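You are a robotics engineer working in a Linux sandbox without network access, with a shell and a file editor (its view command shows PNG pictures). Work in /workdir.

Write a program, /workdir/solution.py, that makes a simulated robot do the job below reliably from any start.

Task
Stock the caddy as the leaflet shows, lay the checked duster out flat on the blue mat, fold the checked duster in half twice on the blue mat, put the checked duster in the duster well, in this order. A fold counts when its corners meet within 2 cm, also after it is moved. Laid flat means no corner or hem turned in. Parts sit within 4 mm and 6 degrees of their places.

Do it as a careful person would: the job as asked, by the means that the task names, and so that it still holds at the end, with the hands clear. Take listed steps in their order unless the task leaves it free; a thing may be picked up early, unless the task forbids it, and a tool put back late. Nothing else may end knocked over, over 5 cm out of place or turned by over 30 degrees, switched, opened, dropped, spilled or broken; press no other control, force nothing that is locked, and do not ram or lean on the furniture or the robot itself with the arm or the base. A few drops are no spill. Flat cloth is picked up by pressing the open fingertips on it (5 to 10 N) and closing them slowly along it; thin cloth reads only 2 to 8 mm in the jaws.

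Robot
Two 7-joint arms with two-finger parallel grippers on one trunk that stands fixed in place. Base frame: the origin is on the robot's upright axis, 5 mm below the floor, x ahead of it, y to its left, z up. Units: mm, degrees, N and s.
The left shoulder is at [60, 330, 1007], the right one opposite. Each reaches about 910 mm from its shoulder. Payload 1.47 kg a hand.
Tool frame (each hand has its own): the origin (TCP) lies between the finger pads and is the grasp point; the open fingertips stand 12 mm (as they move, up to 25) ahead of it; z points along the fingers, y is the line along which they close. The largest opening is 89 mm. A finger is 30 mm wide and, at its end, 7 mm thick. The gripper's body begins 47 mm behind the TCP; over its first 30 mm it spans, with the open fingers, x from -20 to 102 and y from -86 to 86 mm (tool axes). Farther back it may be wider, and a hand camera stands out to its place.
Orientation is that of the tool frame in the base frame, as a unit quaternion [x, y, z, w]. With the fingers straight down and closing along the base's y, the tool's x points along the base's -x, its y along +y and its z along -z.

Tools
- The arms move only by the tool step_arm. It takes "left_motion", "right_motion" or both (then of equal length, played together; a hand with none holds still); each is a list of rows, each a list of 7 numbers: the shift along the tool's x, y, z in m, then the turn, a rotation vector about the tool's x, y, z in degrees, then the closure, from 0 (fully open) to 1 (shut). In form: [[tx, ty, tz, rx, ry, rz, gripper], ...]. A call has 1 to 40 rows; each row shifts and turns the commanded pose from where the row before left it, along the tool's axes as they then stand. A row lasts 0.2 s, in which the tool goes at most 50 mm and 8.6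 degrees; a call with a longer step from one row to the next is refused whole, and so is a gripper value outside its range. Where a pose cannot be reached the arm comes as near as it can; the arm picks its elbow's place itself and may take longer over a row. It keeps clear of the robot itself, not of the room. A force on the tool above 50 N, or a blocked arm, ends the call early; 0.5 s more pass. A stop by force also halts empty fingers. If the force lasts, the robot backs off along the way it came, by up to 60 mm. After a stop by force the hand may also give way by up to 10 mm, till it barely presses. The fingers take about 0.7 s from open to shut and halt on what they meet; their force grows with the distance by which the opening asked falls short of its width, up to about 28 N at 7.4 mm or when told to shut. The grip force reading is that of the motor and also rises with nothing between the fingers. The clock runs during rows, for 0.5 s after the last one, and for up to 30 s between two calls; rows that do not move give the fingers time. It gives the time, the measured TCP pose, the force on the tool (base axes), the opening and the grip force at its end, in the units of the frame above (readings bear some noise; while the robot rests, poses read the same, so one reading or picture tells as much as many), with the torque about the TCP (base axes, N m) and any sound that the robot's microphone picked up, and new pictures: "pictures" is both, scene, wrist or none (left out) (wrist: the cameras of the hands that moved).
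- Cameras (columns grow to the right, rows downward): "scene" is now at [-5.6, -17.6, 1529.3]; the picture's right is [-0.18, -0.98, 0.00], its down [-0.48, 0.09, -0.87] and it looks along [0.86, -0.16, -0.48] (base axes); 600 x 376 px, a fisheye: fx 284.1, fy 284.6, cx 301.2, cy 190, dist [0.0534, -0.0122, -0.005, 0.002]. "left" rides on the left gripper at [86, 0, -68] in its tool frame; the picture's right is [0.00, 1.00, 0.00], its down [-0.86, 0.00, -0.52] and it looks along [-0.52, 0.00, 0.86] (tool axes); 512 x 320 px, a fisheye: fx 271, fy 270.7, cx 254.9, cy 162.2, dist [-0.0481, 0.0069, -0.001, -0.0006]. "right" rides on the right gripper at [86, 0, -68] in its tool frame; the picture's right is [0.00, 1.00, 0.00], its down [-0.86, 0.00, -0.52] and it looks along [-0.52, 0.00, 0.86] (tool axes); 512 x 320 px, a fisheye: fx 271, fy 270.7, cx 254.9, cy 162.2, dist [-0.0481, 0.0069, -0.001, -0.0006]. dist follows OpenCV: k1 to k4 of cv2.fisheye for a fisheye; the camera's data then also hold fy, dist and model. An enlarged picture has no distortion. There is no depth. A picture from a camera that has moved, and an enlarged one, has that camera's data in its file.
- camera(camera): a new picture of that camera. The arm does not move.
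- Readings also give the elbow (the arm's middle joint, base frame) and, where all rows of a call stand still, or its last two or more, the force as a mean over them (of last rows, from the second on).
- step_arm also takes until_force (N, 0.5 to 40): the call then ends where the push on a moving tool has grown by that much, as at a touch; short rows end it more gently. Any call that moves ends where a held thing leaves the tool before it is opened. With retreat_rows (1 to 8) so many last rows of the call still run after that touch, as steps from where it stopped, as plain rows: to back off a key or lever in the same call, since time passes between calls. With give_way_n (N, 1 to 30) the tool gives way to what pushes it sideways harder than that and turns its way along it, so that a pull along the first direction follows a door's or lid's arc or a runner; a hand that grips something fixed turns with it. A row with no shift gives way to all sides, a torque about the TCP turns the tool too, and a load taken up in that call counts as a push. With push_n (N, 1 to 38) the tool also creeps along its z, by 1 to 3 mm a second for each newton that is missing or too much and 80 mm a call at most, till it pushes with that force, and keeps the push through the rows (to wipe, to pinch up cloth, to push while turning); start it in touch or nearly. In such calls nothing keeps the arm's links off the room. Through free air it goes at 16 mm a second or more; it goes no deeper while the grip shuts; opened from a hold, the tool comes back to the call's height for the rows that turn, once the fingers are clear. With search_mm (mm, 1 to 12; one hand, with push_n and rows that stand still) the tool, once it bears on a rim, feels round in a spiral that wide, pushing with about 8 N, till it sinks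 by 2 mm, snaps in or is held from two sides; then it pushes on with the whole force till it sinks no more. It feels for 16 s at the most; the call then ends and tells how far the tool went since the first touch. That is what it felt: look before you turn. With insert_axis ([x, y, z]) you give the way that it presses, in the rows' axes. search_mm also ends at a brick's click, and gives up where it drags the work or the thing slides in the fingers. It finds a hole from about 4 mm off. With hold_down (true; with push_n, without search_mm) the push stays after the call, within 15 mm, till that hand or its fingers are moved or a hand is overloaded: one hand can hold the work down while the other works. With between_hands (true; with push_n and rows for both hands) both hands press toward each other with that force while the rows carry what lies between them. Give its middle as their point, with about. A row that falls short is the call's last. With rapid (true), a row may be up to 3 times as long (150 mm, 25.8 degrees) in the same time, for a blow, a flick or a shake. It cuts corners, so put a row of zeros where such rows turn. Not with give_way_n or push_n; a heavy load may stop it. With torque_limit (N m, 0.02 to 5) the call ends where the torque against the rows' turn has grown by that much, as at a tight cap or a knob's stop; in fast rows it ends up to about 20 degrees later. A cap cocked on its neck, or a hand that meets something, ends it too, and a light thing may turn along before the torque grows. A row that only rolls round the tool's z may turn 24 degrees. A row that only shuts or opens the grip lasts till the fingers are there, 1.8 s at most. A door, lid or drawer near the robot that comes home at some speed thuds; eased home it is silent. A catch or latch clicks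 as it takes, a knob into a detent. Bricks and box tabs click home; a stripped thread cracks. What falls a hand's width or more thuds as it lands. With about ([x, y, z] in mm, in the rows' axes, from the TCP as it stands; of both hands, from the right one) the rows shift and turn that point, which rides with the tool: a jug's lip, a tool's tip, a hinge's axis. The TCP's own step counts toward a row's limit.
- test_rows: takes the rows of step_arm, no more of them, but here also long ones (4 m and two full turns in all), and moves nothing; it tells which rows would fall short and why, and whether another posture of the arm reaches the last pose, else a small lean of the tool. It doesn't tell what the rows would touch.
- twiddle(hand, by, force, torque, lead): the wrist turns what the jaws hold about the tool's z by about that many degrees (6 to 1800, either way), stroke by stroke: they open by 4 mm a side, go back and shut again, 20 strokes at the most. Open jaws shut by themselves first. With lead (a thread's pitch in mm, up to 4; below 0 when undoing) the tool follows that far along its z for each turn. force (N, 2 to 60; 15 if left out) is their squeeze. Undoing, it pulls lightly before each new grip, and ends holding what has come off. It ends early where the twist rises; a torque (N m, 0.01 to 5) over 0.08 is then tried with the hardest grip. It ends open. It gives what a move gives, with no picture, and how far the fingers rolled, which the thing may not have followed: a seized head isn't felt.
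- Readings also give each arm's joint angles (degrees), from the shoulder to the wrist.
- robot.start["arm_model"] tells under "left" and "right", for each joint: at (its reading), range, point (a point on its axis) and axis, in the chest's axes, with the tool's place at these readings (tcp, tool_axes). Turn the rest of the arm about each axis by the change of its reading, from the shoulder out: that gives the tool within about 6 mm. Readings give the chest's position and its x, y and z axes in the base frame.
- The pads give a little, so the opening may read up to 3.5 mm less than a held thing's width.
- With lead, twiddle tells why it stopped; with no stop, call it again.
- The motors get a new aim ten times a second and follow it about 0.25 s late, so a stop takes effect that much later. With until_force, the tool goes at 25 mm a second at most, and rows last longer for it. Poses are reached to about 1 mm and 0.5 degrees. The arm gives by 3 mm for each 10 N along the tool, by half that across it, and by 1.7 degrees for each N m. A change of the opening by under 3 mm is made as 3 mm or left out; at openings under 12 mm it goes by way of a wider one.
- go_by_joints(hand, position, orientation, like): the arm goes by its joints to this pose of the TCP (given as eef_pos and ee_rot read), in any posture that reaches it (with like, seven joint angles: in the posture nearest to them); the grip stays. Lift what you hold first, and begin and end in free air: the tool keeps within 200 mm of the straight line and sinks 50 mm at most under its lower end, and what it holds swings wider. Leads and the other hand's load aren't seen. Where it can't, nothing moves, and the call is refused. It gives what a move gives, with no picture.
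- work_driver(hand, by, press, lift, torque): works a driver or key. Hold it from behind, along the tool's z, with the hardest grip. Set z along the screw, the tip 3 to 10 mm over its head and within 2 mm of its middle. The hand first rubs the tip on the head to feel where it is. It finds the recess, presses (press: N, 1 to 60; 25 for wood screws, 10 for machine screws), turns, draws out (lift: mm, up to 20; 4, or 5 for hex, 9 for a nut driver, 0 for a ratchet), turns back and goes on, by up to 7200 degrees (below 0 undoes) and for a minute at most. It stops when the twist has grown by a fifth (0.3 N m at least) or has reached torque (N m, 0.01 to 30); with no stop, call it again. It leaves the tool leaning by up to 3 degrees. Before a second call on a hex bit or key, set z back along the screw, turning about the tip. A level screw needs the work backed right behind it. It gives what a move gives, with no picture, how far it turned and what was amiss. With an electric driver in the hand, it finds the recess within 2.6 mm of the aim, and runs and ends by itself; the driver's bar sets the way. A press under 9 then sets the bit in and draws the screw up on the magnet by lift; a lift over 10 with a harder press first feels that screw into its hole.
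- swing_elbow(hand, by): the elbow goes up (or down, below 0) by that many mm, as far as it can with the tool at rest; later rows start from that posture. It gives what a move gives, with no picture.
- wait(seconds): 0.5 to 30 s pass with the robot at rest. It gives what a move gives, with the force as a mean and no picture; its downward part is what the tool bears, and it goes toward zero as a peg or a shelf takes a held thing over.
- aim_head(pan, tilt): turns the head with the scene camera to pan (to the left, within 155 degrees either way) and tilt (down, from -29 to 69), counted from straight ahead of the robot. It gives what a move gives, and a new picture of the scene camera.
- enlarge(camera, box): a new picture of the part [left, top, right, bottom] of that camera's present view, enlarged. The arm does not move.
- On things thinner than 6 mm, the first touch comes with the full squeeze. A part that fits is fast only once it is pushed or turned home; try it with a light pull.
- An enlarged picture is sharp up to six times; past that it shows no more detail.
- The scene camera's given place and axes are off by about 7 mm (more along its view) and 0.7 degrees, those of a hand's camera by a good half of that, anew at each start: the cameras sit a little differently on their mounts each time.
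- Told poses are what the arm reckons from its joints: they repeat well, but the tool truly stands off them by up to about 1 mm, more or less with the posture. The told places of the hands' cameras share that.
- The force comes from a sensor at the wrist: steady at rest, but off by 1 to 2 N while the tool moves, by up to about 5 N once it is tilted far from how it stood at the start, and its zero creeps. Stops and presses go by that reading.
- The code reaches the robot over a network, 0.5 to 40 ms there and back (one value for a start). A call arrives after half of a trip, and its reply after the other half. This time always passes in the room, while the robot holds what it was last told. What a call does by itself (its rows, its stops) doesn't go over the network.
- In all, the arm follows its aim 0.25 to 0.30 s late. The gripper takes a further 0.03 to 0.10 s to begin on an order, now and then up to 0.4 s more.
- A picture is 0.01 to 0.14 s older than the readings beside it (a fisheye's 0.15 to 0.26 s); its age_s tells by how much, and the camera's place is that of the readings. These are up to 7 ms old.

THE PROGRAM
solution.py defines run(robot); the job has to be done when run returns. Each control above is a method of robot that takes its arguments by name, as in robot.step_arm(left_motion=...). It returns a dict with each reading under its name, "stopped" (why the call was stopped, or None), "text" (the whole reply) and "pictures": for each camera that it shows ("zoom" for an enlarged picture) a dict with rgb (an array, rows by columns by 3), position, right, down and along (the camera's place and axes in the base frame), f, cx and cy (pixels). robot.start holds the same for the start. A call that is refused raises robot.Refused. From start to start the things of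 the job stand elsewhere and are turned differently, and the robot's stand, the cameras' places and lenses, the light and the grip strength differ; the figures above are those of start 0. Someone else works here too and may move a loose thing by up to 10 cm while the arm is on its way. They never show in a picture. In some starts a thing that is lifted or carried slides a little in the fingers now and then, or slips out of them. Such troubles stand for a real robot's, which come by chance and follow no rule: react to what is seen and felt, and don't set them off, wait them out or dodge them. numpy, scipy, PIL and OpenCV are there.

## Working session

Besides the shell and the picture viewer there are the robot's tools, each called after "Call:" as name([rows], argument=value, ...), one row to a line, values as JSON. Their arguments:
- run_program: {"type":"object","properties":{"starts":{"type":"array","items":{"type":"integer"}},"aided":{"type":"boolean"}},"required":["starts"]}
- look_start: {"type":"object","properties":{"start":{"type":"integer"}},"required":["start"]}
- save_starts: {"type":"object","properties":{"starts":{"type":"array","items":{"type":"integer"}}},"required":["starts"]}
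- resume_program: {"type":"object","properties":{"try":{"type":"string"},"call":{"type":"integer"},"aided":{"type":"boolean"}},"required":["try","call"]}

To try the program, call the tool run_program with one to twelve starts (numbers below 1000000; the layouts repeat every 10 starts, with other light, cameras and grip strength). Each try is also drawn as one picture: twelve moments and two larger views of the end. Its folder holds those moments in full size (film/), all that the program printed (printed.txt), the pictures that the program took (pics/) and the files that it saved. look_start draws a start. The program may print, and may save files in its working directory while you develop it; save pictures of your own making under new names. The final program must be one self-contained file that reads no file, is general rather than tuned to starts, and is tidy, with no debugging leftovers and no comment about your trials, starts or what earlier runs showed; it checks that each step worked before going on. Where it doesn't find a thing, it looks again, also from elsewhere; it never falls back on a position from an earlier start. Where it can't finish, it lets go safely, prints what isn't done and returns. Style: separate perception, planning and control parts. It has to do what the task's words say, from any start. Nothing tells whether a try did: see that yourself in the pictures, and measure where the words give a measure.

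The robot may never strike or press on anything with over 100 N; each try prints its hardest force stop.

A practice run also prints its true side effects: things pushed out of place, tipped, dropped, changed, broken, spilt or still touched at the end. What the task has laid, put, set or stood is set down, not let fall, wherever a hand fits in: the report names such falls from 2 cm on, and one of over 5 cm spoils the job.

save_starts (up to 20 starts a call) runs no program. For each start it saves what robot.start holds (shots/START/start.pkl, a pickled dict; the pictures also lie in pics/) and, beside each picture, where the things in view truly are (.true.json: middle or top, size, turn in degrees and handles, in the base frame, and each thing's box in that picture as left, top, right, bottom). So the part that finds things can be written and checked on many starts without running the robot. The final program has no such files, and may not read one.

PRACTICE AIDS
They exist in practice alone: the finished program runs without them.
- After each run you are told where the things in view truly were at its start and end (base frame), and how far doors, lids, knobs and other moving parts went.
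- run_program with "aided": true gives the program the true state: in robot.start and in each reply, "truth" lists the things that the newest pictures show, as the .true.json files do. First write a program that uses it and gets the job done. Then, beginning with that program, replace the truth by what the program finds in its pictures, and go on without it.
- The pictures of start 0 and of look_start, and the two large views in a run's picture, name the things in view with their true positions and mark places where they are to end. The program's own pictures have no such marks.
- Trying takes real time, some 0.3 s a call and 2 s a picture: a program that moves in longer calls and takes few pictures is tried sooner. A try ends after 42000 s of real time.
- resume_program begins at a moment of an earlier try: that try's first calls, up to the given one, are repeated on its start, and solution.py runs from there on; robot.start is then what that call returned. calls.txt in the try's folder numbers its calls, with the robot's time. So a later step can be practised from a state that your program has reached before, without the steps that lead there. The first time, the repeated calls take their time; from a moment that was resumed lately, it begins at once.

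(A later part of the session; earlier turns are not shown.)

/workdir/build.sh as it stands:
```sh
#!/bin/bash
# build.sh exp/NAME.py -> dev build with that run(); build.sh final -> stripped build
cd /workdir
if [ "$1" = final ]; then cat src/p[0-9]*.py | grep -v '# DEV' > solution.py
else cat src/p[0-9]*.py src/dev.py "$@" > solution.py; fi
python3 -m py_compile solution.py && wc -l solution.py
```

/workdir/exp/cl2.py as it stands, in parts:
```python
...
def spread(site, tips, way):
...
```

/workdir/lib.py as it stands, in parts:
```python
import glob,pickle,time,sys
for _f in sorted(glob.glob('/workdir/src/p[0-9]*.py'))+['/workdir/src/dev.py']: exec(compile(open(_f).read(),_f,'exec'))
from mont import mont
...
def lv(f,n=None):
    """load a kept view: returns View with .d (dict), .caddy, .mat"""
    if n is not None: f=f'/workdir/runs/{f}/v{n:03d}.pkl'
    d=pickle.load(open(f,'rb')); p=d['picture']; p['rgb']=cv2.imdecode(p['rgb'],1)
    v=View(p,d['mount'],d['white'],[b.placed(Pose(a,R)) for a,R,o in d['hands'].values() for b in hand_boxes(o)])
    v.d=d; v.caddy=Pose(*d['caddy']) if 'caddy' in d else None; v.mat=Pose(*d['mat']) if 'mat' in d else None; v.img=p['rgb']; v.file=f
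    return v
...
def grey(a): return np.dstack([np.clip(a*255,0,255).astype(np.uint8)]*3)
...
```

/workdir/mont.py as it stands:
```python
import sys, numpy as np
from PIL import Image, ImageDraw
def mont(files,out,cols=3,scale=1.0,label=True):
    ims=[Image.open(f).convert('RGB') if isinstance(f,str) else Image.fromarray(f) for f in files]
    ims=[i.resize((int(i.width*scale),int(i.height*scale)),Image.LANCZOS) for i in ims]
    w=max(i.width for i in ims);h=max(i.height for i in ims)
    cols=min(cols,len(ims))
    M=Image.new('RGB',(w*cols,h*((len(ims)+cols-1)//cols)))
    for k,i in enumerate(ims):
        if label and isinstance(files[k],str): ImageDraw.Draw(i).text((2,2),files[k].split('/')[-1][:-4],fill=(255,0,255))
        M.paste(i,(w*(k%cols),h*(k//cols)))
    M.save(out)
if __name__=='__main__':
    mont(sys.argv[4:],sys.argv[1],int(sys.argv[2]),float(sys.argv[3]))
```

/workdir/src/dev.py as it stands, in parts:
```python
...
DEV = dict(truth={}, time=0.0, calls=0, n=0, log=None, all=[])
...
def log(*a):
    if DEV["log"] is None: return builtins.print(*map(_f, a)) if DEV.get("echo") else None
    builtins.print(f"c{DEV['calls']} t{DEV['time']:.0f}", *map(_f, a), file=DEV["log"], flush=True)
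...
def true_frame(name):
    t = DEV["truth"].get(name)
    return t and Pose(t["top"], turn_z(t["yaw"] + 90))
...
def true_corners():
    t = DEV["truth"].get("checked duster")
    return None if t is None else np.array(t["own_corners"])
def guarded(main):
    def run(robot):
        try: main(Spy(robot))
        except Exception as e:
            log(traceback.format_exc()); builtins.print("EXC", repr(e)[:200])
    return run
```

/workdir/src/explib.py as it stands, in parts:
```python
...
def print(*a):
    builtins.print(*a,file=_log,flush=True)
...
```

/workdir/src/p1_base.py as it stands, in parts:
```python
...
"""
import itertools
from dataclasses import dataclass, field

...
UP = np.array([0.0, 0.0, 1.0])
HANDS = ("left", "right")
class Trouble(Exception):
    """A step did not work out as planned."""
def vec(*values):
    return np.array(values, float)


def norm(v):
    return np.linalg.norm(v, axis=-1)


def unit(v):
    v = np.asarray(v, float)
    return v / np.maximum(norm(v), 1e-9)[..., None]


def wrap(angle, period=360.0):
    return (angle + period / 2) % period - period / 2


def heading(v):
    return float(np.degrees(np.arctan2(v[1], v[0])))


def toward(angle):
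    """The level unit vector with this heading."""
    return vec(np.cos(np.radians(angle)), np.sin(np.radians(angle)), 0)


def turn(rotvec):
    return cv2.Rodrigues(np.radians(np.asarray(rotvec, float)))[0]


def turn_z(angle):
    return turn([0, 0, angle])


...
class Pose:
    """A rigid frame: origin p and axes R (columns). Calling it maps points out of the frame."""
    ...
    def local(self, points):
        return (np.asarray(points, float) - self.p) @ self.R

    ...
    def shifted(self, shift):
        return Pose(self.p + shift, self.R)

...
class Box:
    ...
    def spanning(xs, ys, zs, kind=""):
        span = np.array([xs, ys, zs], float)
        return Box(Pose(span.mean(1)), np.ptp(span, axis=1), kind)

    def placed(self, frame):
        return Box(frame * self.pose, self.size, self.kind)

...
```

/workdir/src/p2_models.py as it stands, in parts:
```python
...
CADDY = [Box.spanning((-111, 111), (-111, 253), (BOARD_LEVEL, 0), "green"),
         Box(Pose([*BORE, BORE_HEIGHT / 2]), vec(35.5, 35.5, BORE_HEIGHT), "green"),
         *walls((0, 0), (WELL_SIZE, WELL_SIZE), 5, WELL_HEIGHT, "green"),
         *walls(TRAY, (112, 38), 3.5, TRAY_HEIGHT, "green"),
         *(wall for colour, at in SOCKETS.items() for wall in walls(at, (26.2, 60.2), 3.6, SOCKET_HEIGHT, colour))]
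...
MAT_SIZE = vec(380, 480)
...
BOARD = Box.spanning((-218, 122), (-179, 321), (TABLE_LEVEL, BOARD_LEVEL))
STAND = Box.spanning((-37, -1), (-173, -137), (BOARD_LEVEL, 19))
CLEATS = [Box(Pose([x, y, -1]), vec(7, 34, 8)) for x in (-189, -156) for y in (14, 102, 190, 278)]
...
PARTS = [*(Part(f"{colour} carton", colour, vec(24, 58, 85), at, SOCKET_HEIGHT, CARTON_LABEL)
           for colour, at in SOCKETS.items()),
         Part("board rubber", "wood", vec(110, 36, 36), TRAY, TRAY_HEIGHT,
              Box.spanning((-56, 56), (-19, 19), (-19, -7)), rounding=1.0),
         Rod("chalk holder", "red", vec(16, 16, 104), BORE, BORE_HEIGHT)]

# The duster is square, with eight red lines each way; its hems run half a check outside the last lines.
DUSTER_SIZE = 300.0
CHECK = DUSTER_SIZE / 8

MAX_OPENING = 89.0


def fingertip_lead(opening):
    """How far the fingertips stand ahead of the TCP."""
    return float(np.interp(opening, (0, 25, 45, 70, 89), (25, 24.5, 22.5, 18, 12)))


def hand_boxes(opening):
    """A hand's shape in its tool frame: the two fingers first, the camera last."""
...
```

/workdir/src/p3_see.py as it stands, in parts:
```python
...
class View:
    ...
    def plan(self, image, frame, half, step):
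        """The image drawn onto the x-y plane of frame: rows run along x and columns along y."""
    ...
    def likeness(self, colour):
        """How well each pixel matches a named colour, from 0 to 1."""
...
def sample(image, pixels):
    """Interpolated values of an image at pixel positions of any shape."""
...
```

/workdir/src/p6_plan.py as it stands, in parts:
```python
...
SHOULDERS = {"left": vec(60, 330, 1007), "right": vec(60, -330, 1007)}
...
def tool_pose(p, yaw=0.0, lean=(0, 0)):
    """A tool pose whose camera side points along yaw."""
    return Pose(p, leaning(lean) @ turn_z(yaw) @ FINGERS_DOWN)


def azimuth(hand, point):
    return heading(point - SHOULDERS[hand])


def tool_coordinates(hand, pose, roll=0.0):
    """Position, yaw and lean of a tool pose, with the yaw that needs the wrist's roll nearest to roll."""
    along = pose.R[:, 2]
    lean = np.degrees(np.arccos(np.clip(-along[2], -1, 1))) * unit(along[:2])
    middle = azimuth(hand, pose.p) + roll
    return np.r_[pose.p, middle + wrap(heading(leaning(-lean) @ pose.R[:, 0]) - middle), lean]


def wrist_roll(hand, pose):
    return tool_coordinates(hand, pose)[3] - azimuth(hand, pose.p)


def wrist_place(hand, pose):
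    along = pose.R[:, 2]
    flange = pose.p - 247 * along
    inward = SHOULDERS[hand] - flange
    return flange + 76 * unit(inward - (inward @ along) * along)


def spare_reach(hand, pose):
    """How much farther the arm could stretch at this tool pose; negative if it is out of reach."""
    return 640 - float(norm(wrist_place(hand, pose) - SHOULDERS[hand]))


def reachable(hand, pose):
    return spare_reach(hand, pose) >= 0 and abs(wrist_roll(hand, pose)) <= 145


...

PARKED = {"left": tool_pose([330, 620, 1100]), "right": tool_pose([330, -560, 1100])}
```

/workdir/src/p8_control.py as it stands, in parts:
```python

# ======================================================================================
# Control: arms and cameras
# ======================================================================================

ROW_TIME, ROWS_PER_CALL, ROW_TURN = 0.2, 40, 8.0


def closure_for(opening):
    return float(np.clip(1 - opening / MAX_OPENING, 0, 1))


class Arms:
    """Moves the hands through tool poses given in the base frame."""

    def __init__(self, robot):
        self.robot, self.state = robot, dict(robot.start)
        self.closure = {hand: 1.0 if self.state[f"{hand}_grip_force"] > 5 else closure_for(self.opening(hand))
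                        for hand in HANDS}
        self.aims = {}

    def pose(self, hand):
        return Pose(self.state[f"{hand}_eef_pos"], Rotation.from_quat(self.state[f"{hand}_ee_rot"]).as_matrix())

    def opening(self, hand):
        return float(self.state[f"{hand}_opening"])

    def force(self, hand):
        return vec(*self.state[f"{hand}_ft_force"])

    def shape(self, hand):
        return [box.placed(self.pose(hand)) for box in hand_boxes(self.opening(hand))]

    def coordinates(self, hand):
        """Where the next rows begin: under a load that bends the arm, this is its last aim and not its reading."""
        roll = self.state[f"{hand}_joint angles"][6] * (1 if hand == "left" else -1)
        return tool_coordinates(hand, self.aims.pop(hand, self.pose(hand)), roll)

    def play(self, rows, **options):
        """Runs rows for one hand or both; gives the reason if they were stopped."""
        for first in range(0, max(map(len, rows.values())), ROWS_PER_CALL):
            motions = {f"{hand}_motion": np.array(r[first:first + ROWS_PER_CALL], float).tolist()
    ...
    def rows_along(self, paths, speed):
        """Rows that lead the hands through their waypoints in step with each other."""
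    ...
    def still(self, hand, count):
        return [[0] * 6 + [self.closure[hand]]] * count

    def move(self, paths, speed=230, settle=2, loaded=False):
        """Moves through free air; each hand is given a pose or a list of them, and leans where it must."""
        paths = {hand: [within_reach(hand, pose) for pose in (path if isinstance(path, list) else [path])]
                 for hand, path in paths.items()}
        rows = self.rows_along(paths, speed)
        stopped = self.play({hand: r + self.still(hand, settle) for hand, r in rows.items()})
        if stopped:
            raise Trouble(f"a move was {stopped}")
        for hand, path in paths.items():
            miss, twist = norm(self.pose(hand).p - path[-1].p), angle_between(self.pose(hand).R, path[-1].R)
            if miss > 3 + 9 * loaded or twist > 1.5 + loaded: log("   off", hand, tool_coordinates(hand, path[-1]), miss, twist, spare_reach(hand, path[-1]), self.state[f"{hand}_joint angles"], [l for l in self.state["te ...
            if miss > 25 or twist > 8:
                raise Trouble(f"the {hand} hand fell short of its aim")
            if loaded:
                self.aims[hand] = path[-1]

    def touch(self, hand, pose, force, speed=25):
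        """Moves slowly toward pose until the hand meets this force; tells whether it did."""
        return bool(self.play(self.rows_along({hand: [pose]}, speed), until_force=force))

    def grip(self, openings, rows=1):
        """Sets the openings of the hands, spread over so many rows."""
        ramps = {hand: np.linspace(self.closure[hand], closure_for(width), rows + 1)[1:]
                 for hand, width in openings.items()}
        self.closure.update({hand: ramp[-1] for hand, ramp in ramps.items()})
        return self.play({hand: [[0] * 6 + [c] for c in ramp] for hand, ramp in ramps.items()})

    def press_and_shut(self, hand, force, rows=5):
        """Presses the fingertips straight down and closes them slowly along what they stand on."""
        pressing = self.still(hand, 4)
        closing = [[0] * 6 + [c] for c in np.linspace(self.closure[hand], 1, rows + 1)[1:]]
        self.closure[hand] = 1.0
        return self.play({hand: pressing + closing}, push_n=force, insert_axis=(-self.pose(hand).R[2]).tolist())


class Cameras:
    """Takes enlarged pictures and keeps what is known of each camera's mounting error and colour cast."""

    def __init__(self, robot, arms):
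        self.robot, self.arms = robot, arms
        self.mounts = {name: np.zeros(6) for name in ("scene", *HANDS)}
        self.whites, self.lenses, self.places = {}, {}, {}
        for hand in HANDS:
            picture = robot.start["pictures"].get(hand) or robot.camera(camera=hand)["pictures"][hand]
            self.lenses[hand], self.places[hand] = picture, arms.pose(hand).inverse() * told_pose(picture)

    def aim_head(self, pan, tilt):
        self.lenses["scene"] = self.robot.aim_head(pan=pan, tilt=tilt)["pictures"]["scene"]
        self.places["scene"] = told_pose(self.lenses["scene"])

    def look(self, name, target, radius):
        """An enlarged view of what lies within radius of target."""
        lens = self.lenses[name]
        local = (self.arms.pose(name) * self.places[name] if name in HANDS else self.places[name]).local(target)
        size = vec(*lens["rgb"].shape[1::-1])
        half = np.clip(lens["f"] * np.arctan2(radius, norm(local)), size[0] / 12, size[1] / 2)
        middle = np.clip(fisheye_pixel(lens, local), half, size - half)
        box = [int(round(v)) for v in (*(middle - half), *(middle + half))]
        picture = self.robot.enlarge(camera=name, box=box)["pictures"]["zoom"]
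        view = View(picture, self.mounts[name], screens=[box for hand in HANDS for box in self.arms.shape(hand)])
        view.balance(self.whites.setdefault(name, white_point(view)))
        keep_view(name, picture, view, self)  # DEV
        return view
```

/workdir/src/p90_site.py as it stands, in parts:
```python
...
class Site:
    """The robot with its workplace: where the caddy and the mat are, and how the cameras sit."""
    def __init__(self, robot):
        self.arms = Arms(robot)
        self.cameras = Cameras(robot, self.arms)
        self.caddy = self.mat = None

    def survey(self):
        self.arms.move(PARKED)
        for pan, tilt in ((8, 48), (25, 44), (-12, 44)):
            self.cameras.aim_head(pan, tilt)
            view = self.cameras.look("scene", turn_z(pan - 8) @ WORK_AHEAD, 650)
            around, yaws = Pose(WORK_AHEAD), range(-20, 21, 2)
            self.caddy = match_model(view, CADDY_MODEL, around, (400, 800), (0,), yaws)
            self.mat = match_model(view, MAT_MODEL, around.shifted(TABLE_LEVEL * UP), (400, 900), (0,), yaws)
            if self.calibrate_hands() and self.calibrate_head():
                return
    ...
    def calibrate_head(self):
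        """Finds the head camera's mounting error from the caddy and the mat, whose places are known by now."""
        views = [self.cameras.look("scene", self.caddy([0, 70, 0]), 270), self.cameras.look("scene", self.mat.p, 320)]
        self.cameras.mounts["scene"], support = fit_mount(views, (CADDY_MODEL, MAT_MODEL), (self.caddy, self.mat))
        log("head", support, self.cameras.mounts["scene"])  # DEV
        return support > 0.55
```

View /workdir/tmp/a.png

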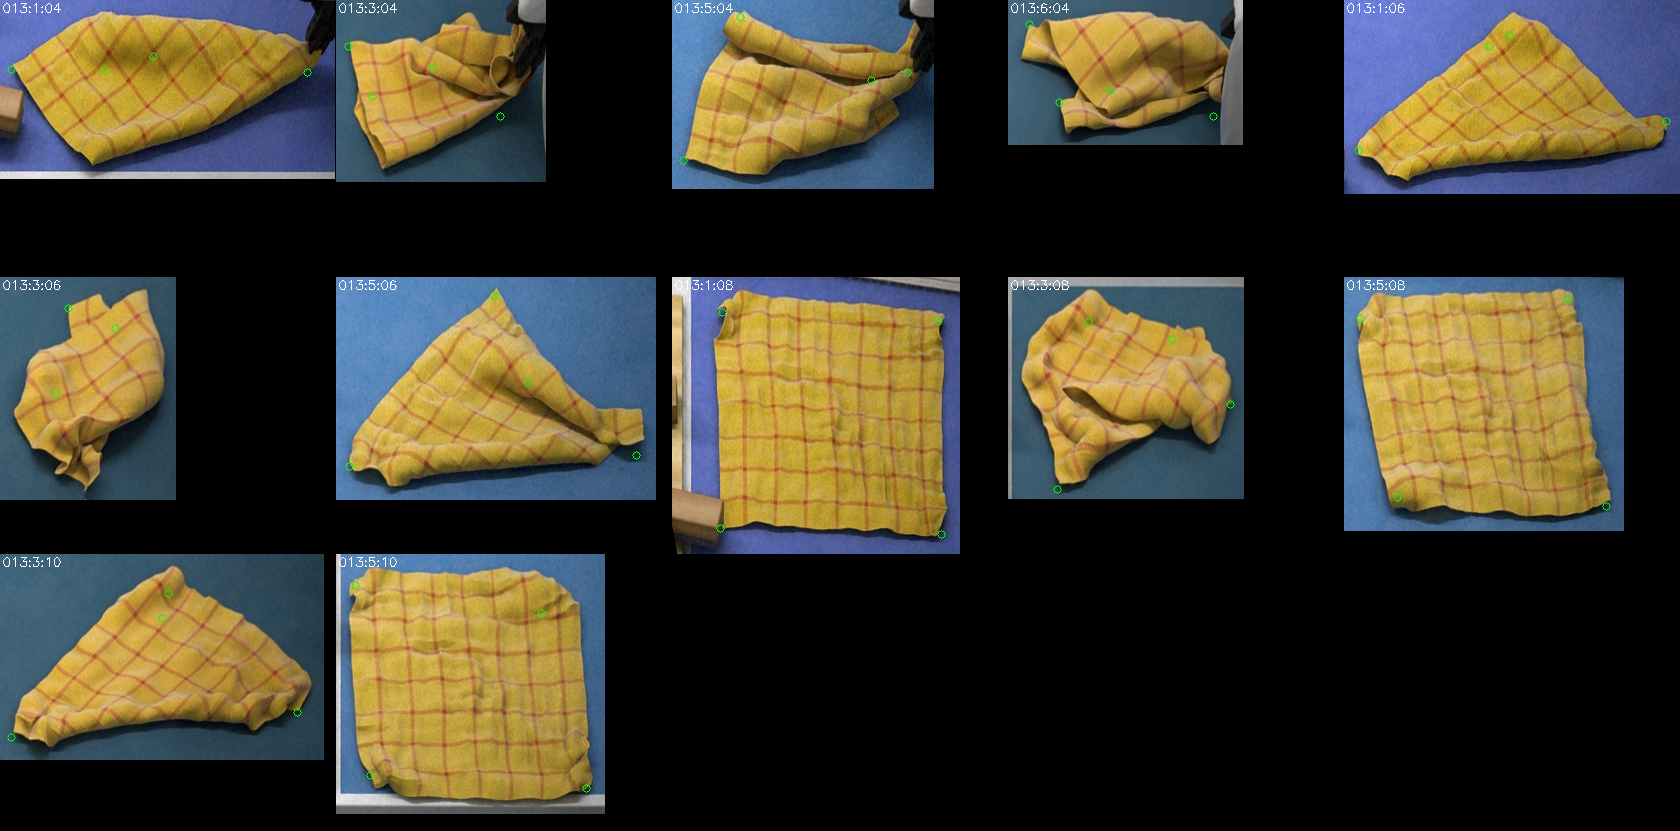

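```bash
cd /workdir && python3 - <<'E'
s=open('src/p1_base.py').read()
s=s.replace("import itertools\nfrom dataclasses import dataclass, field","import functools\nimport itertools\nfrom dataclasses import dataclass")
s=s.replace('''def turn(rotvec):''','''def at_height(point, z):
    return vec(point[0], point[1], z)


def turn(rotvec):''')
open('src/p1_base.py','w').write(s)
s=open('src/p2_models.py').read()
s=s.replace('''# The duster is square, with eight red lines each way; its hems run half a check outside the last lines.
DUSTER_SIZE = 300.0
CHECK = DUSTER_SIZE / 8

MAX_OPENING = 89.0
''','''# The side of the square duster as it lies loosely spread.
DUSTER_SIZE = 285.0
MAX_OPENING = 89.0


def leaflet_boxes(foot):
    """The room that the leaflet may take in the mat's frame, leaning back from x = foot."""
    return [Box.spanning((foot + (z - 15) / 2, 450), (-260, 330), (0, z)) for z in range(15, 271, 15)]
''')
s+='''

@functools.lru_cache(maxsize=None)
def hand_points(opening):
    """Points all over a hand's surface in its tool frame, with some room round all but the fingers."""
    points = []
    for k, box in enumerate(hand_boxes(opening)):
        size, spacing = (box.size, 5) if k < 2 else (box.size + 6, 10)
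        grid = np.array(list(itertools.product(*(np.linspace(-1, 1, int(s / spacing) + 2) for s in size))))
        points.append(box.pose(grid[np.abs(grid).max(1) == 1] * size / 2))
    return np.vstack(points)


# A nearly shut hand as balls (x, y, z, radius) in its tool frame.
HAND_BALLS = np.array([(0, 0, 5, 24), (0, -25, -45, 32), (0, 25, -45, 32), (0, 0, -90, 48), (0, 0, -140, 48),
                       (0, 0, -195, 48), (0, 0, -247, 52), (-43, 0, -96, 26), (86, 0, -77, 28)], float)
ARM_RADIUS = 52.0
'''
open('src/p2_models.py','w').write(s)
s=open('src/p6_plan.py').read()
s=s.replace('''def reachable(hand, pose):
    return spare_reach(hand, pose) >= 0 and abs(wrist_roll(hand, pose)) <= 145
''','''def wrist_bend(hand, pose):
    """The angle from the tool up to the forearm; where it passes zero, the wrist flips over."""
    arm = wrist_place(hand, pose) - SHOULDERS[hand]
    span = norm(arm)
    forearm = np.arcsin(arm[2] / span) - np.arccos(min((351 ** 2 + span ** 2 - 298 ** 2) / (2 * 351 * span), 1))
    return float(np.degrees(forearm - np.arctan2(pose.R[2, 2], pose.R[:2, 2] @ unit(arm[:2])))) - 13


def reachable(hand, pose):
    return spare_reach(hand, pose) >= 0 and wrist_bend(hand, pose) >= 8 and abs(wrist_roll(hand, pose)) <= 145
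''')
s=s[:s.index("PARKED =")]+'''PARKED = {"left": tool_pose([330, 620, 1100]), "right": tool_pose([330, -560, 1100])}
CLEAR_OF_MAT = {"left": tool_pose([400, 350, 1080]), "right": PARKED["right"]}


class Relief:
    """The heights of the things on the table, as a map with a margin round each of them."""
    CORNER, CELL, SHAPE = vec(200, -800), 2.0, (520, 900)

    def __init__(self, level, boxes, margin=4):
        self.heights = np.full(self.SHAPE, level, np.float32)
        for corners in sorted((box.corners() for box in boxes), key=lambda c: c[:, 2].max()):
            cells = 16 * (corners[:, :2] - self.CORNER)[:, ::-1] / self.CELL
            cv2.fillConvexPoly(self.heights, cv2.convexHull(cells.astype(np.int32)), corners[:, 2].max(), shift=4)
        across = 2 * int(margin / self.CELL) + 1
        self.heights = cv2.dilate(self.heights, cv2.getStructuringElement(cv2.MORPH_ELLIPSE, (across, across)))

    def clearance(self, points):
        cells = np.clip(np.rint((points[:, :2] - self.CORNER) / self.CELL), 0, np.subtract(self.SHAPE, 1)).astype(int)
        return float((points[:, 2] - self.heights[cells[:, 0], cells[:, 1]]).min())

    def under_hand(self, pose, opening):
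        """How far the hand could sink from this pose before it touches something."""
        return self.clearance(pose(hand_points(round(opening))))


@dataclass
class Option:
    """A pose that a hand could take, and how much speaks against it."""
    hand: str
    pose: Pose
    cost: float

    @functools.cached_property
    def balls(self):
        """The hand and the forearm as balls (x, y, z, radius)."""
        wrist, shoulder = wrist_place(self.hand, self.pose), SHOULDERS[self.hand]
        elbow = (wrist + shoulder) / 2 + UP * np.sqrt(max(325 ** 2 - norm(wrist - shoulder) ** 2 / 4, 0))
        return np.vstack([np.column_stack([self.pose(HAND_BALLS[:, :3]), HAND_BALLS[:, 3]]),
                          np.insert(np.linspace(wrist, elbow, 6), 3, ARM_RADIUS, axis=1)])


def arm_gap(a, b, rise):
    """The least distance between two arms, with the first raised by rise."""
    return float((norm(a.balls[:, None, :3] + rise * UP - b.balls[:, :3]) - a.balls[:, None, 3] - b.balls[:, 3]).min())


def choose(options, rises=(0,)):
    """The cheapest choice of one option for each hand in which the arms keep clear of each other."""
    for choice in sorted(itertools.product(*options), key=lambda c: sum(option.cost for option in c)):
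        if len(choice) == 1 or all(arm_gap(*choice, rise) > 25 for rise in rises):
            return {option.hand: option for option in choice}
    raise Trouble("the hands cannot get there")
'''
open('src/p6_plan.py','w').write(s)

open('src/p75_clothplan.py','w').write('''

# ======================================================================================
# Planning: holding the duster
# ======================================================================================

PINCH_HOVER, PINCH_OVERHANG, RELEASE_OPENING = 70, 9, 16


@dataclass
class Pinch(Option):
    """A way to pinch the cloth at a tip. The fingers meet at point; the one on the side inward stands still."""
    tip: Tip
    point: np.ndarray
    inward: np.ndarray
    opening: float

    @property
    def yaw(self):
        return tool_coordinates(self.hand, self.pose)[3]

    def yaw_for(self, inward, point):
        """The yaw that turns the pinch's inward side this way at point, as far as the wrist rolls with ease."""
        ahead = azimuth(self.hand, point)
        return ahead + np.clip(wrap(self.yaw + heading(inward) - heading(self.inward) - ahead), -110, 110)


def pinch_options(hand, tip, depth, relief, goal=None):
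    """The ways to gather so much cloth at a tip. goal is a tip that tells where it will go, turned which way."""
    options = []
    for skew, side in itertools.product(range(-45, 46, 15), (-90, 90)):
        inward, opening = turn_z(skew) @ tip.inward, depth + PINCH_OVERHANG
        point, yaw = tip.p + 7 * tip.inward + (depth - 7) * inward, heading(inward) + side
        for tilt in range(-48, 53, 4):
            R = tool_pose(point, yaw, tilt * toward(yaw)).R
            pose = Pose(point - R @ [-13 * np.clip(R[2, 0] / 0.17, -1, 1), 0, fingertip_lead(0)], R)
            opened = pose.shifted(-opening / 2 * inward)
            if not (reachable(hand, pose) and reachable(hand, opened) and relief.under_hand(opened, opening) > -4):
                continue
            cost = skew ** 2 / 40 + abs(tilt) + 0.1 * abs(wrist_roll(hand, pose))
            pinch = Pinch(hand, pose, cost, tip, point, inward, opening)
            if goal:
                spin = pinch.yaw_for(goal.inward, goal.p) - pinch.yaw
                pinch.cost += 0.6 * abs(wrap(heading(goal.inward) - heading(inward)) - spin)
            options.append(pinch)
    return options


def holding_options(pinch, point, yaw, relief, before):
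    """The tool poses that hold the pinched cloth at point, with no part of the fingertips below it."""
    held, options = pinch.pose.local(pinch.point), []
    fingers = np.vstack([box.corners() for box in hand_boxes(RELEASE_OPENING)[:2]])
    leans = [np.zeros(2), *(size * toward(way)[:2] for size in range(6, 67, 6) for way in range(0, 360, 20))]
    for lean in leans:
        R = tool_pose(point, yaw, lean).R
        pose = Pose(at_height(point - R @ held, point[2] - (fingers @ R[2]).min()), R)
        if reachable(pinch.hand, pose) and relief.under_hand(pose, RELEASE_OPENING) > 0:
            options.append(Option(pinch.hand, pose, norm(lean) ** 2 + 0.5 * norm(lean - before) ** 2))
    return options


def plan_route(pinches, stations, relief):
    """Tool paths that take the pinched cloth through stations: for each hand a list of (point, yaw)."""
    paths = {hand: [pinch.pose] for hand, pinch in pinches.items()}
    for step in zip(*(stations[hand] for hand in pinches)):
        chosen = choose([holding_options(pinch, *station, relief, tool_coordinates(hand, paths[hand][-1])[4:])
                         for (hand, pinch), station in zip(pinches.items(), step)])
        for hand, option in chosen.items():
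            paths[hand].append(option.pose)
    return {hand: path[1:] for hand, path in paths.items()}


def release_stations(point, yaw, outward):
    """After letting go, the trailing finger wipes the gathered tip out flat, and the hand rises."""
    return [(point + 30 * outward, yaw), (point + 30 * outward + PINCH_HOVER * UP, yaw)]


def fold_stations(pinch, target, thickness):
    """The way of a pinched corner over to the corner target, and the wipe that follows."""
    start, end = pinch.point, target.p + norm(pinch.point - pinch.tip.p) * target.inward + thickness * UP
    way, spin = unit(end - start), pinch.yaw_for(-target.inward, end) - pinch.yaw
    arc = ((start, 30, 50, 0.15), (start, 100, 95, 0.55), (end, -100, 90, 0.85), (end, -40, 40, 1), (end, -12, 18, 1),
           (end, 0, 0, 1))
    stations = [(origin + along * way + height * UP, pinch.yaw + share * spin) for origin, along, height, share in arc]
    return stations + release_stations(*stations[-1], -target.inward)
''')

s=open('src/p8_control.py').read()
a=s.index("    def press_and_shut"); b=s.index("class Cameras")
s=s[:a]+'''    def press_and_shut(self, hand, force, shift):
        """Presses the fingertips straight down and closes them slowly, while the hand moves by shift."""
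        rows, R = int(self.opening(hand) / 3.3), self.pose(hand).R
        pressing = self.still(hand, 4)
        closing = [[*R.T @ shift / rows / 1000, 0, 0, 0, c] for c in np.linspace(self.closure[hand], 1, rows + 1)[1:]]
        self.closure[hand] = 1.0
        return self.play({hand: pressing + closing + self.still(hand, 2)}, push_n=force, insert_axis=(-R[2]).tolist())


'''+s[b:]
s=s.replace('''[l for l in self.state["text"].split("\\n") if not l.startswith(("left_", "right_", "time", "chest", "head"))][:2]''','''[l for l in self.state["text"].split("\\n") if not l.startswith(("left_", "right_", "time", "chest", "head")) and "allow a turn" not in l][:2]''')
open('src/p8_control.py','w').write(s)

open('src/p5_cloth.py','w').write('''

# ======================================================================================
# Perception: the duster
# ======================================================================================

@dataclass
class Tip:
    """A pointed place of the duster's outline, and the direction from there into the cloth."""
    p: np.ndarray
    inward: np.ndarray


class Silhouette:
    """The duster as a view shows it on a level plane, drawn with one pixel per mm.

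    It is looked for within half (x, y) of the frame's origin, where the ground is blue, green or grey.
    """

    def __init__(self, view, frame, half):
        self.view, self.frame, self.half = view, frame, np.asarray(half, float)
        self.rgb = view.plan(view.rgb, frame.shifted(2 * UP), self.half, 1.0)
        red, green, blue = cv2.split(cv2.GaussianBlur(self.rgb, (0, 0), 0.9))
        warm = (red - blue > 0.25 * (red + blue) + 3) & (red > 0.8 * green)
        warm = cv2.morphologyEx(warm.astype(np.uint8), cv2.MORPH_OPEN, np.ones((3, 3), np.uint8))
        contours = cv2.findContours(warm, cv2.RETR_EXTERNAL, cv2.CHAIN_APPROX_NONE)[0]
        contour = max(contours, key=cv2.contourArea, default=np.zeros((1, 1, 2), np.int32))
        self.share = cv2.contourArea(contour) / DUSTER_SIZE ** 2
        self.mask = cv2.drawContours(np.zeros_like(warm), [contour], -1, 1, -1)
        self.outline = self.points_at(even_loop(contour[:, 0].astype(float)))
        self.middle = self.outline.mean(0)
        self.weave = weave_directions(green / (red + 1), self.mask)

    def points_at(self, pixels):
        return self.frame(np.insert(pixels[..., ::-1] - self.half, 2, 0, axis=-1))

    def pixels_at(self, points):
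        return (self.frame.local(points)[..., :2] + self.half)[..., ::-1]

    def tip_at(self, index):
        ahead, behind = (self.outline[(index + s * np.arange(20, 45)) % len(self.outline)].mean(0) for s in (1, -1))
        point = self.outline[index]
        return Tip(point, unit(np.cross(UP, unit(ahead - point) - unit(behind - point))))

    def tips(self, arm=22):
        """The places where the outline turns outward by more than 30 degrees."""
        ahead, behind = (unit(np.roll(self.outline, -k, 0) - self.outline) for k in (arm, -arm))
        bend = np.degrees(np.arctan2(np.cross(-behind, ahead)[:, 2], np.sum(-behind * ahead, -1)))
        peaks = np.flatnonzero((bend > 30) & (bend == ndimage.maximum_filter1d(bend, 2 * arm, mode="wrap")))
        return [self.tip_at(index) for index in peaks]

    def extreme(self, way):
        return self.tip_at((self.outline @ way).argmax())

    def refind(self, tip, reach=35):
        """The tip as this view shows it: the outline's outermost point near there, or None."""
        offset = self.outline - tip.p
        outward = -offset @ tip.inward - 0.3 * np.abs(offset @ np.cross(UP, tip.inward))
        best = np.where(norm(offset) < reach + 5, outward, -np.inf).argmax()
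        return Tip(self.outline[best], tip.inward) if norm(offset[best]) < reach else None

    @functools.cached_property
    def corners(self):
        """The corners of the four-sided figure that fits the outline: near right, far right, far left, near left."""
        points = self.frame.local(self.outline)[:, :2].astype(np.float32)
        quad = cv2.boxPoints(cv2.minAreaRect(points))
        quad = quad[::-1] if cv2.contourArea(quad, oriented=True) < 0 else quad
        for _ in range(3):
            lines = [fit_side(points, a, b) for a, b in zip(quad, np.roll(quad, -1, 0))]
            crossings = np.cross(np.roll(lines, 1, 0), lines)
            if np.abs(crossings[:, 2]).min() > 0.5:
                quad = crossings[:, :2] / crossings[:, 2:]
        quad = self.frame(np.insert(np.roll(quad, -quad.sum(1).argmin(), 0), 2, 0, axis=1))
        return [Tip(q, unit(unit(a - q) + unit(b - q))) for q, a, b in zip(quad, np.roll(quad, 1, 0), np.roll(quad, -1, 0))]

    def sides(self):
        """The lengths of the right, far, left and near side."""
        quad = np.array([corner.p for corner in self.corners])
        return norm(np.roll(quad, -1, 0) - quad)

    def gaps(self, points):
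        """How far points lie from the outline."""
        return norm(np.asarray(points)[:, None] - self.outline[::2]).min(1)

    def raggedness(self):
        """The greatest distance from the four-sided figure to the outline."""
        quad = np.array([corner.p for corner in self.corners])
        return float(self.gaps(np.linspace(quad, np.roll(quad, -1, 0), 30).reshape(-1, 3)).max())

    def hem_likeness(self, a, b):
        """How well the stretch between two tips passes for a whole hem: that long, straight and along the checks."""
        length, line = norm(b.p - a.p), np.linspace(a.p, b.p, 60)
        inward = unit(np.cross(UP, b.p - a.p))
        inward *= np.sign(inward @ (self.middle - a.p))
        weave = sample(self.weave, self.pixels_at(line[:, None] + np.arange(8, 50, 2)[:, None] * inward)).reshape(-1, 2)
        aligned = weave.sum(0) @ toward(4 * (heading(b.p - a.p) - self.frame.yaw))[:2] / (norm(weave).sum() + 1e-9)
        beyond = np.ptp(self.outline[(self.outline - a.p) @ inward < 60] @ unit(b.p - a.p)) - length
        return (min(length, DUSTER_SIZE) / 100 - max(length - DUSTER_SIZE - 25, 0) / 30 - beyond / 100
                + 0.5 * aligned + 0.5 * np.mean(self.gaps(line) < 12))


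def even_loop(pixels):
    """A closed contour, smoothed and spaced by one pixel; it runs anticlockwise as seen from above."""
    smooth = ndimage.gaussian_filter1d(pixels, 1.5, axis=0, mode="wrap")
    if cv2.contourArea(smooth.astype(np.float32), oriented=True) > 0:
        smooth = smooth[::-1]
    closed = np.vstack([smooth, smooth[:1]])
    along = np.r_[0, np.cumsum(norm(np.diff(closed, axis=0)))]
    return np.stack([np.interp(np.arange(max(along[-1], 1)), along, values) for values in closed.T], -1)


def fit_side(points, a, b):
    """The line (in homogeneous form) through the points along the middle of the stretch from a to b."""
    way = unit(b - a)
    along, across = (points - a) @ way / max(norm(b - a), 1), (points - a) @ [-way[1], way[0]]
    near = points[(np.abs(along - 0.5) < 0.36) & (np.abs(across) < 45)]
    dx, dy, x, y = cv2.fitLine(near, cv2.DIST_HUBER, 0, 0.01, 0.01).ravel() if len(near) > 10 else (*way, *a)
    return vec(-dy, dx, x * dy - y * dx)


def weave_directions(greenness, mask):
    """For each pixel a vector at four times the heading of the red lines there, as long as they are strong."""
    slope = ndimage.gaussian_filter(greenness, 1.5, order=(1, 0)) + 1j * ndimage.gaussian_filter(greenness, 1.5, order=(0, 1))
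    fourfold = slope ** 4 / (np.abs(slope) ** 2 + 1e-12) * cv2.erode(mask, np.ones((11, 11), np.uint8))
    return np.dstack([fourfold.real, fourfold.imag]).astype(np.float32)


def leaflet_foot(view, mat):
    """How far back (x in its frame) the mat is free of the leaflet."""
    covered = view.plan(view.likeness("mat") + view.likeness("duster"), mat, MAT_SIZE / 2 - [0, 8], 1.0) < 0.3
    rows = np.flatnonzero(covered[300:].sum(1) > 25)
    return 300 - MAT_SIZE[0] / 2 + max(rows[0], 25) if len(rows) else MAT_SIZE[0] / 2
''')
s=open('src/p4_parts.py').read().rstrip("\n")+"\n"
open('src/p4_parts.py','w').write(s)
E
```

```text
(no output)
```

```bash
cd /workdir && cat > src/p94_duster.py <<'E'


# ======================================================================================
# The job: the duster
# ======================================================================================

TIP_DEPTH, DEEP_DEPTH = 21, 34


class Duster:
    """Spreads the duster, folds it and stows it."""

    def __init__(self, site):
        self.site, self.arms, self.mat = site, site.arms, site.mat
        self.ahead, self.left = site.mat.R[:, 0], site.mat.R[:, 1]
        foot = leaflet_foot(self.look().view, self.mat)
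        self.relief = site.relief([box.placed(self.mat) for box in leaflet_boxes(foot)])
        # Where its far left corner is to lie (in the mat's frame): as nearly between the arms as the mat allows.
        self.far_hem = min(112, foot - 40)
        self.left_hem = float(np.clip(-self.mat([110, 0, 0])[1], 65, 222))
        log("foot", foot, self.far_hem, self.left_hem)  # DEV

    def outline_in(self, view):
        return Silhouette(view, self.mat * Pose([-6, -4, 0]), MAT_SIZE / 2 + [7, 10])

    def look(self, hands=HANDS):
        """The duster on the mat, seen from the head with these hands out of the way."""
        self.arms.move({hand: CLEAR_OF_MAT[hand] for hand in hands})
        DEV["tag"] = "s"  # DEV
        sheet = self.outline_in(self.site.cameras.look("scene", self.mat.p, 300))
        log_cloth(self, sheet)  # DEV
        return sheet

    def plan_pinches(self, tips, depth, goals):
        return choose([pinch_options(hand, tip, depth, self.relief, goals.get(hand)) for hand, tip in tips.items()],
                      rises=(0, PINCH_HOVER, -PINCH_HOVER))

    def take(self, pinches):
        """Brings the hands over their tips and pinches one after the other."""
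        for hand, pinch in pinches.items():
            self.arms.closure[hand] = closure_for(pinch.opening)
        self.arms.move({hand: [pinch.pose.shifted(rise * UP) for rise in (190, PINCH_HOVER)]
                        for hand, pinch in pinches.items()}, settle=3)
        for pinch in pinches.values():
            self.pinch(pinch)

    def pinch(self, pinch):
        """Finds the tip with the hand's camera and gathers it; if the jaws stay empty, it reaches farther in."""
        arms, hand = self.arms, pinch.hand
        for deeper in (0, 6, 14):
            DEV["tag"] = "hover"  # DEV
            tip = self.outline_in(self.site.cameras.look(hand, pinch.tip.p, 100)).refind(pinch.tip)
            if tip is None:
                raise Trouble("the duster has been moved")
            opening = pinch.opening + deeper
            shut = pinch.pose.shifted(tip.p - pinch.tip.p + deeper * pinch.inward)
            opened = shut.shifted(-opening / 2 * pinch.inward)
            arms.closure[hand] = closure_for(opening)
            arms.move({hand: [opened.shifted(35 * UP), opened.shifted(8 * UP)]}, speed=90, settle=1)
            arms.touch(hand, arms.pose(hand).shifted(-20 * UP), 3, speed=12)
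            arms.press_and_shut(hand, 7, opening / 2 * pinch.inward)
            arms.play(arms.rows_along({hand: [arms.pose(hand).shifted(22 * UP)]}, 60))
            log("pinch", hand, DEV["n"], self.mat.local(tip.p)[:2], "refind", (tip.p - pinch.tip.p)[:2], tool_coordinates(hand, shut)[3:].round(), opening, "op", arms.opening(hand))  # DEV
            if arms.opening(hand) > 1.25:
                return
            arms.move({hand: shut.shifted(6 * UP)}, speed=60)
            arms.grip({hand: opening})
            arms.move({hand: pinch.pose.shifted(PINCH_HOVER * UP)}, speed=120, settle=3)
        raise Trouble("the duster could not be pinched")

    def lay_down(self, paths, speed):
        """Follows the paths, lets go before their last two poses, and follows those."""
        self.arms.move({hand: path[:-2] for hand, path in paths.items()}, speed=speed, loaded=True)
        log_truth(self, "down")  # DEV
        self.arms.grip({hand: RELEASE_OPENING for hand in paths})
        self.arms.move({hand: path[-2] for hand, path in paths.items()}, speed=50)
        self.arms.move({hand: path[-1] for hand, path in paths.items()}, speed=120, settle=0)
        for hand, path in paths.items(): DEV["tag"] = "after"; self.arms.move({hand: path[-1]}); self.site.cameras.look(hand, path[-3]([0, 0, 30]), 90)  # DEV
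        self.arms.move({hand: path[-1].shifted(110 * UP) for hand, path in paths.items()}, settle=0)

    # ---- Spreading

    def draw_out(self, tip):
        """Lifts the heap by a tip and trails it across the mat; the left hand then takes the trailing end."""
        pinches = self.plan_pinches({"right": tip}, DEEP_DEPTH, {})
        self.take(pinches)
        yaw = pinches["right"].yaw
        stations = [(pinches["right"].point + 180 * UP, yaw),
                    *((self.mat([-70, y, z]), -30) for y, z in ((215, 400), (165, 350), (-40, 150), (-110, 85)))]
        path = plan_route(pinches, {"right": stations}, self.relief)["right"]
        self.arms.move({"right": path[:2]}, speed=180, settle=4)
        self.arms.move({"right": path[2:]}, speed=140)
        tail = self.look(["left"]).extreme(self.left)
        left = choose([pinch_options("left", tail, DEEP_DEPTH, self.relief), [Option("right", path[-1], 0)]],
                      rises=(0, PINCH_HOVER, 190))["left"]
        self.take({"left": left})
        return {"left": left, **pinches}

    def take_hem(self, sheet):
        """Pinches the two tips that most likely are the ends of a hem; gives the pinches and how each is to be turned."""
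        plans = []
        pairs = sorted(((sheet.hem_likeness(*pair), pair) for pair in itertools.combinations(sheet.tips(), 2)),
                       key=lambda scored: -scored[0])
        for likeness, pair in pairs[:4]:
            for tips in (dict(zip(HANDS, pair)), dict(zip(HANDS, pair[::-1]))):
                line = tips["left"].p - tips["right"].p
                if unit(line) @ self.left < -0.3:
                    continue
                face = np.sign(np.cross(line, sheet.middle - tips["right"].p)[2])
                goals = {hand: Tip(self.mat([self.far_hem, y, 0]), face * unit(-self.ahead + side * self.left))
                         for hand, y, side in (("left", self.left_hem, -1), ("right", self.left_hem - DUSTER_SIZE, 1))}
                try:
                    pinches = self.plan_pinches(tips, TIP_DEPTH + 4 if sheet.share > 0.8 else DEEP_DEPTH, goals)
                except Trouble:
                    continue
                cost = sum(pinch.cost for pinch in pinches.values()) / 500 - 0.1 * unit(line) @ self.left
                plans.append((likeness - cost, pinches, goals))
                log("   pair", [self.mat.local(t.p)[:2].round() for t in tips.values()], likeness, cost)  # DEV
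        if not plans:
            raise Trouble("no hem of the duster is within reach")
        _, pinches, goals = max(plans, key=lambda plan: plan[0])
        self.take(pinches)
        return pinches, {hand: pinches[hand].yaw_for(goal.inward, goal.p) for hand, goal in goals.items()}

    def stretch(self, pinches, yaws):
        """Lifts the cloth and draws the hands apart until it is taut; gives the width between them."""
        held = {hand: self.arms.pose(hand)(pinch.pose.local(pinch.point)) for hand, pinch in pinches.items()}
        slack = np.clip(norm(held["left"] - held["right"]), 130, 215)
        stations = {}
        for hand, y in (("left", 185), ("right", 185 - slack)):
            low, high = at_height(held[hand], self.mat.p[2] + 110), self.mat([-80, y, 310])
            yaw = tool_coordinates(hand, self.arms.pose(hand))[3]
            stations[hand] = [(low + share * (high - low), yaw + share * (yaws[hand] - yaw)) for share in (0.1, 0.5, 1)]
        paths = plan_route(pinches, stations, self.relief)
        self.arms.move(paths, speed=160, loaded=True)
        self.arms.touch("right", paths["right"][-1].shifted((slack - 420) * self.left), 3.5)
        width = norm(self.arms.pose("left")([0, 0, 25]) - self.arms.pose("right")([0, 0, 25]))
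        log("width", width, self.arms.force("right"), [self.arms.opening(h) for h in HANDS]); log_truth(self, "taut")  # DEV
        if min(map(self.arms.opening, HANDS)) < 0.5:
            raise Trouble("the duster slipped out of the fingers")
        return width

    def lay_out(self, pinches, yaws, width):
        """Lets the cloth hang in front of the table and draws it over the edge onto the mat."""
        inset = norm(pinches["left"].point - pinches["left"].tip.p) / np.sqrt(2)
        end = self.far_hem - inset - np.interp(width, (290, 380), (0, 25))
        left = min(max(self.left_hem - inset, width - 205), 215)
        stations = {}
        for hand, offset, side in (("left", 0, 1), ("right", 5 - width, -1)):
            line = [(self.mat([x, min(left, y) + offset, z]), yaws[hand]) for x, y, z in
                    ((-250, 180, 295), (-250, 180, 200), (-150, 190, 90), (end - 40, 215, 22), (end, 215, 4))]
            stations[hand] = line + release_stations(*line[-1], unit(self.ahead + side * self.left))
        self.lay_down(plan_route(pinches, stations, self.relief), 140)

    def spread_once(self, sheet):
        if sheet.share < 0.42:
            pinches, yaws = self.draw_out(sheet.extreme(-self.ahead)), {"left": -45, "right": 45}
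        else:
            pinches, yaws = self.take_hem(sheet)
        self.lay_out(pinches, yaws, self.stretch(pinches, yaws))

    # ---- Folding

    def fold(self, sheet, moves, depth, thickness):
        """Each hand takes a corner over to another one; moves gives their numbers."""
        corners = [sheet.refind(corner) or corner for corner in sheet.corners]
        goals = {hand: Tip(corners[to].p, -corners[to].inward) for hand, (_, to) in moves.items()}
        pinches = self.plan_pinches({hand: corners[source] for hand, (source, _) in moves.items()}, depth, goals)
        stations = {hand: fold_stations(pinches[hand], corners[to], thickness) for hand, (_, to) in moves.items()}
        paths = plan_route(pinches, stations, self.relief)
        self.take(pinches)
        self.lay_down(paths, 90)

    def stow(self, sheet):
        """The left hand takes the folded duster by its four corners and trails it into the well."""
        stack, caddy = sheet.refind(sheet.corners[3]) or sheet.corners[3], self.site.caddy
        way = caddy.R @ unit([-1, 1, 0])
        pinches = self.plan_pinches({"left": stack}, DEEP_DEPTH, {"left": Tip(caddy.p, -way)})
        pinch = pinches["left"]
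        yaw = pinch.yaw_for(-way, caddy.p)
        stations = [(pinch.point + 30 * stack.inward + 90 * UP, pinch.yaw), (pinch.point + 100 * stack.inward + 250 * UP, yaw),
                    *((caddy.p + along * way + z * UP, yaw) for along, z in ((-95, 235), (-95, 175), (40, 35), (62, 8)))]
        paths = plan_route(pinches, {"left": stations + release_stations(*stations[-1], way)}, self.relief)
        self.take(pinches)
        self.lay_down(paths, 110)
E
python3 - <<'E'
s=open('/workdir/src/p90_site.py').read()
s=s.replace('''        self.caddy = self.mat = None
''','''        self.caddy = self.mat = None
        self.parts = {}

    def obstacles(self, without=None):
        """The boxes of the caddy, its board and the parts as last seen."""
        return ([box.placed(self.caddy) for box in (*CADDY, BOARD, STAND, *CLEATS)]
                + [part.box(self.parts[part.name]) for part in PARTS if part.name in self.parts and part is not without])

    def relief(self, more=(), without=None):
        return Relief(self.mat.p[2], [*self.obstacles(without), *more])
''')
open('/workdir/src/p90_site.py','w').write(s)
s=open('/workdir/src/dev.py').read()
s+='''def cloth_truth(mat):
    t = DEV["truth"].get("checked duster")
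    return "" if t is None else str(mat.local(true_corners()).round().astype(int).tolist()).replace(" ", "") + f" open {t['lies_open']} top {int(t['top_z'] - mat.p[2])}"
def log_cloth(D, sheet):
    log("LOOK", sheet.view.number, f"share {sheet.share:.2f}", sheet.sides().round().astype(int), f"rag {sheet.raggedness():.0f}", "|", cloth_truth(D.mat))
def log_truth(D, tag):
    if not DEV["truth"]: return
    DEV["tag"] = tag; v = D.site.cameras.look("scene", D.mat.p if norm(D.arms.pose("left").p - D.site.caddy.p) > 150 else D.site.caddy.p, 300)
    log("  ", tag, v.number, cloth_truth(D.mat))
'''
open('/workdir/src/dev.py','w').write(s)
E
cat > exp/cq.py <<'E'
def quick_site(robot, head=None):
    """truth-based site (dev)"""
    site = DEV["site"] = Site(robot); site.cameras.aim_head(8, 48)
    site.caddy, site.mat = true_frame("duster well"), true_frame("blue mat")
    site.arms.move({h: site.arms.pose(h).shifted(100 * UP) for h in HANDS}, speed=100)
    if head is None: site.arms.move(PARKED); site.calibrate_head()
    else: site.cameras.mounts["scene"] = vec(*head)
    return site
E
cat > exp/e8.py <<'E'
def main(robot):
    site = quick_site(robot, (5.6, .4, 2.3, -.7, -.4, 0)); D = Duster(site)
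    D.fold(D.look(), {"left": (0, 3), "right": (1, 2)}, TIP_DEPTH, 5)
    D.fold(D.look(), {"left": (2, 3), "right": (1, 0)}, TIP_DEPTH + 6, 9)
    D.stow(D.look()); D.look(); DEV["tag"] = "well"; site.cameras.look("scene", site.caddy.p, 150); log(cloth_truth(site.caddy))
run = guarded(main)
E
./build.sh exp/cq.py exp/e8.py
cat > tmp/t.py <<'E'
import sys; sys.path.insert(0,'/workdir')
from lib import *
v=lv('022_start5',1)
class S_(Site):
    def __init__(s): s.caddy,s.mat,s.parts,s.arms=v.caddy,v.mat,{},None
class D_(Duster):
    def look(s,h=None): return s.outline_in(v)
    def take(s,p): print({h:(tool_coordinates(h,q.pose).round(),q.cost) for h,q in p.items()})
    def lay_down(s,paths,sp):
        for a in zip(*paths.values()): print([tool_coordinates(h,p).round().astype(int).tolist() for h,p in zip(paths,a)])
t=time.time();D=D_(S_()); s=D.look(); print(s.sides(),s.raggedness(),s.share,time.time()-t)
D.fold(s,{"left": (0, 3), "right": (1, 2)}, TIP_DEPTH, 5);print(time.time()-t)
D.stow(s);print(time.time()-t)
p,y=D.take_hem(s);print(y,time.time()-t); D.lay_out(p,y,255);print(time.time()-t)
E
python3 tmp/t.py
```

```text
1574 solution.py
foot 135.00 95.00 114.41
[292.   285.97 280.1  289.29] 11.251088403071646 1.012206832871653 0.047170400619506836Traceback (most recent call last):
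  File "/workdir/tmp/t.py", line 12, in <module>
    D.fold(s,{"left": (0, 3), "right": (1, 2)}, TIP_DEPTH, 5);print(time.time()-t)
    ~~~~~~^^^^^^^^^^^^^^^^^^^^^^^^^^^^^^^^^^^^^^^^^^^^^^^^^^^
  File "/workdir/src/p94_duster.py", line 168, in fold
    pinches = self.plan_pinches({hand: corners[source] for hand, (source, _) in moves.items()}, depth, goals)
  File "/workdir/src/p94_duster.py", line 35, in plan_pinches
    return choose([pinch_options(hand, tip, depth, self.relief, goals.get(hand)) for hand, tip in tips.items()],
                  rises=(0, PINCH_HOVER, -PINCH_HOVER))
  File "/workdir/src/p6_plan.py", line 121, in choose
    raise Trouble("the hands cannot get there")
lib.Trouble: the hands cannot get there
```

```bash
cd /workdir && python3 - <<'E'
s=open('/workdir/src/p5_cloth.py').read()
s=s[:s.index("def leaflet_foot")]+'''def leaflet_foot(view, mat):
    """How far back (x in its frame) the mat is free of the leaflet."""
    white = view.plan(view.likeness("white"), mat, MAT_SIZE / 2 - [0, 6], 1.0) > 0.5
    covered = ndimage.binary_opening(white, np.ones((5, 15))).any(1)
    return min([x for x in np.flatnonzero(covered) - MAT_SIZE[0] / 2 if x > 120], default=MAT_SIZE[0] / 2)
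'''
open('/workdir/src/p5_cloth.py','w').write(s)
E
cat >> tmp/t.py <<'E'
print([leaflet_foot(w,w.mat) for w in [lv(f'010_start{s}',11) for s in (11,12,13,15,16,17,18,19)]])
E
python3 tmp/t.py
```

```text
foot 180.00 112 114.41
[292.   285.97 280.1  289.29] 11.251088403071646 1.012206832871653 0.04858088493347168Traceback (most recent call last):
  File "/workdir/tmp/t.py", line 12, in <module>
    D.fold(s,{"left": (0, 3), "right": (1, 2)}, TIP_DEPTH, 5);print(time.time()-t)
    ~~~~~~^^^^^^^^^^^^^^^^^^^^^^^^^^^^^^^^^^^^^^^^^^^^^^^^^^^
  File "/workdir/src/p94_duster.py", line 168, in fold
    pinches = self.plan_pinches({hand: corners[source] for hand, (source, _) in moves.items()}, depth, goals)
  File "/workdir/src/p94_duster.py", line 35, in plan_pinches
    return choose([pinch_options(hand, tip, depth, self.relief, goals.get(hand)) for hand, tip in tips.items()],
                  rises=(0, PINCH_HOVER, -PINCH_HOVER))
  File "/workdir/src/p6_plan.py", line 121, in choose
    raise Trouble("the hands cannot get there")
lib.Trouble: the hands cannot get there
```

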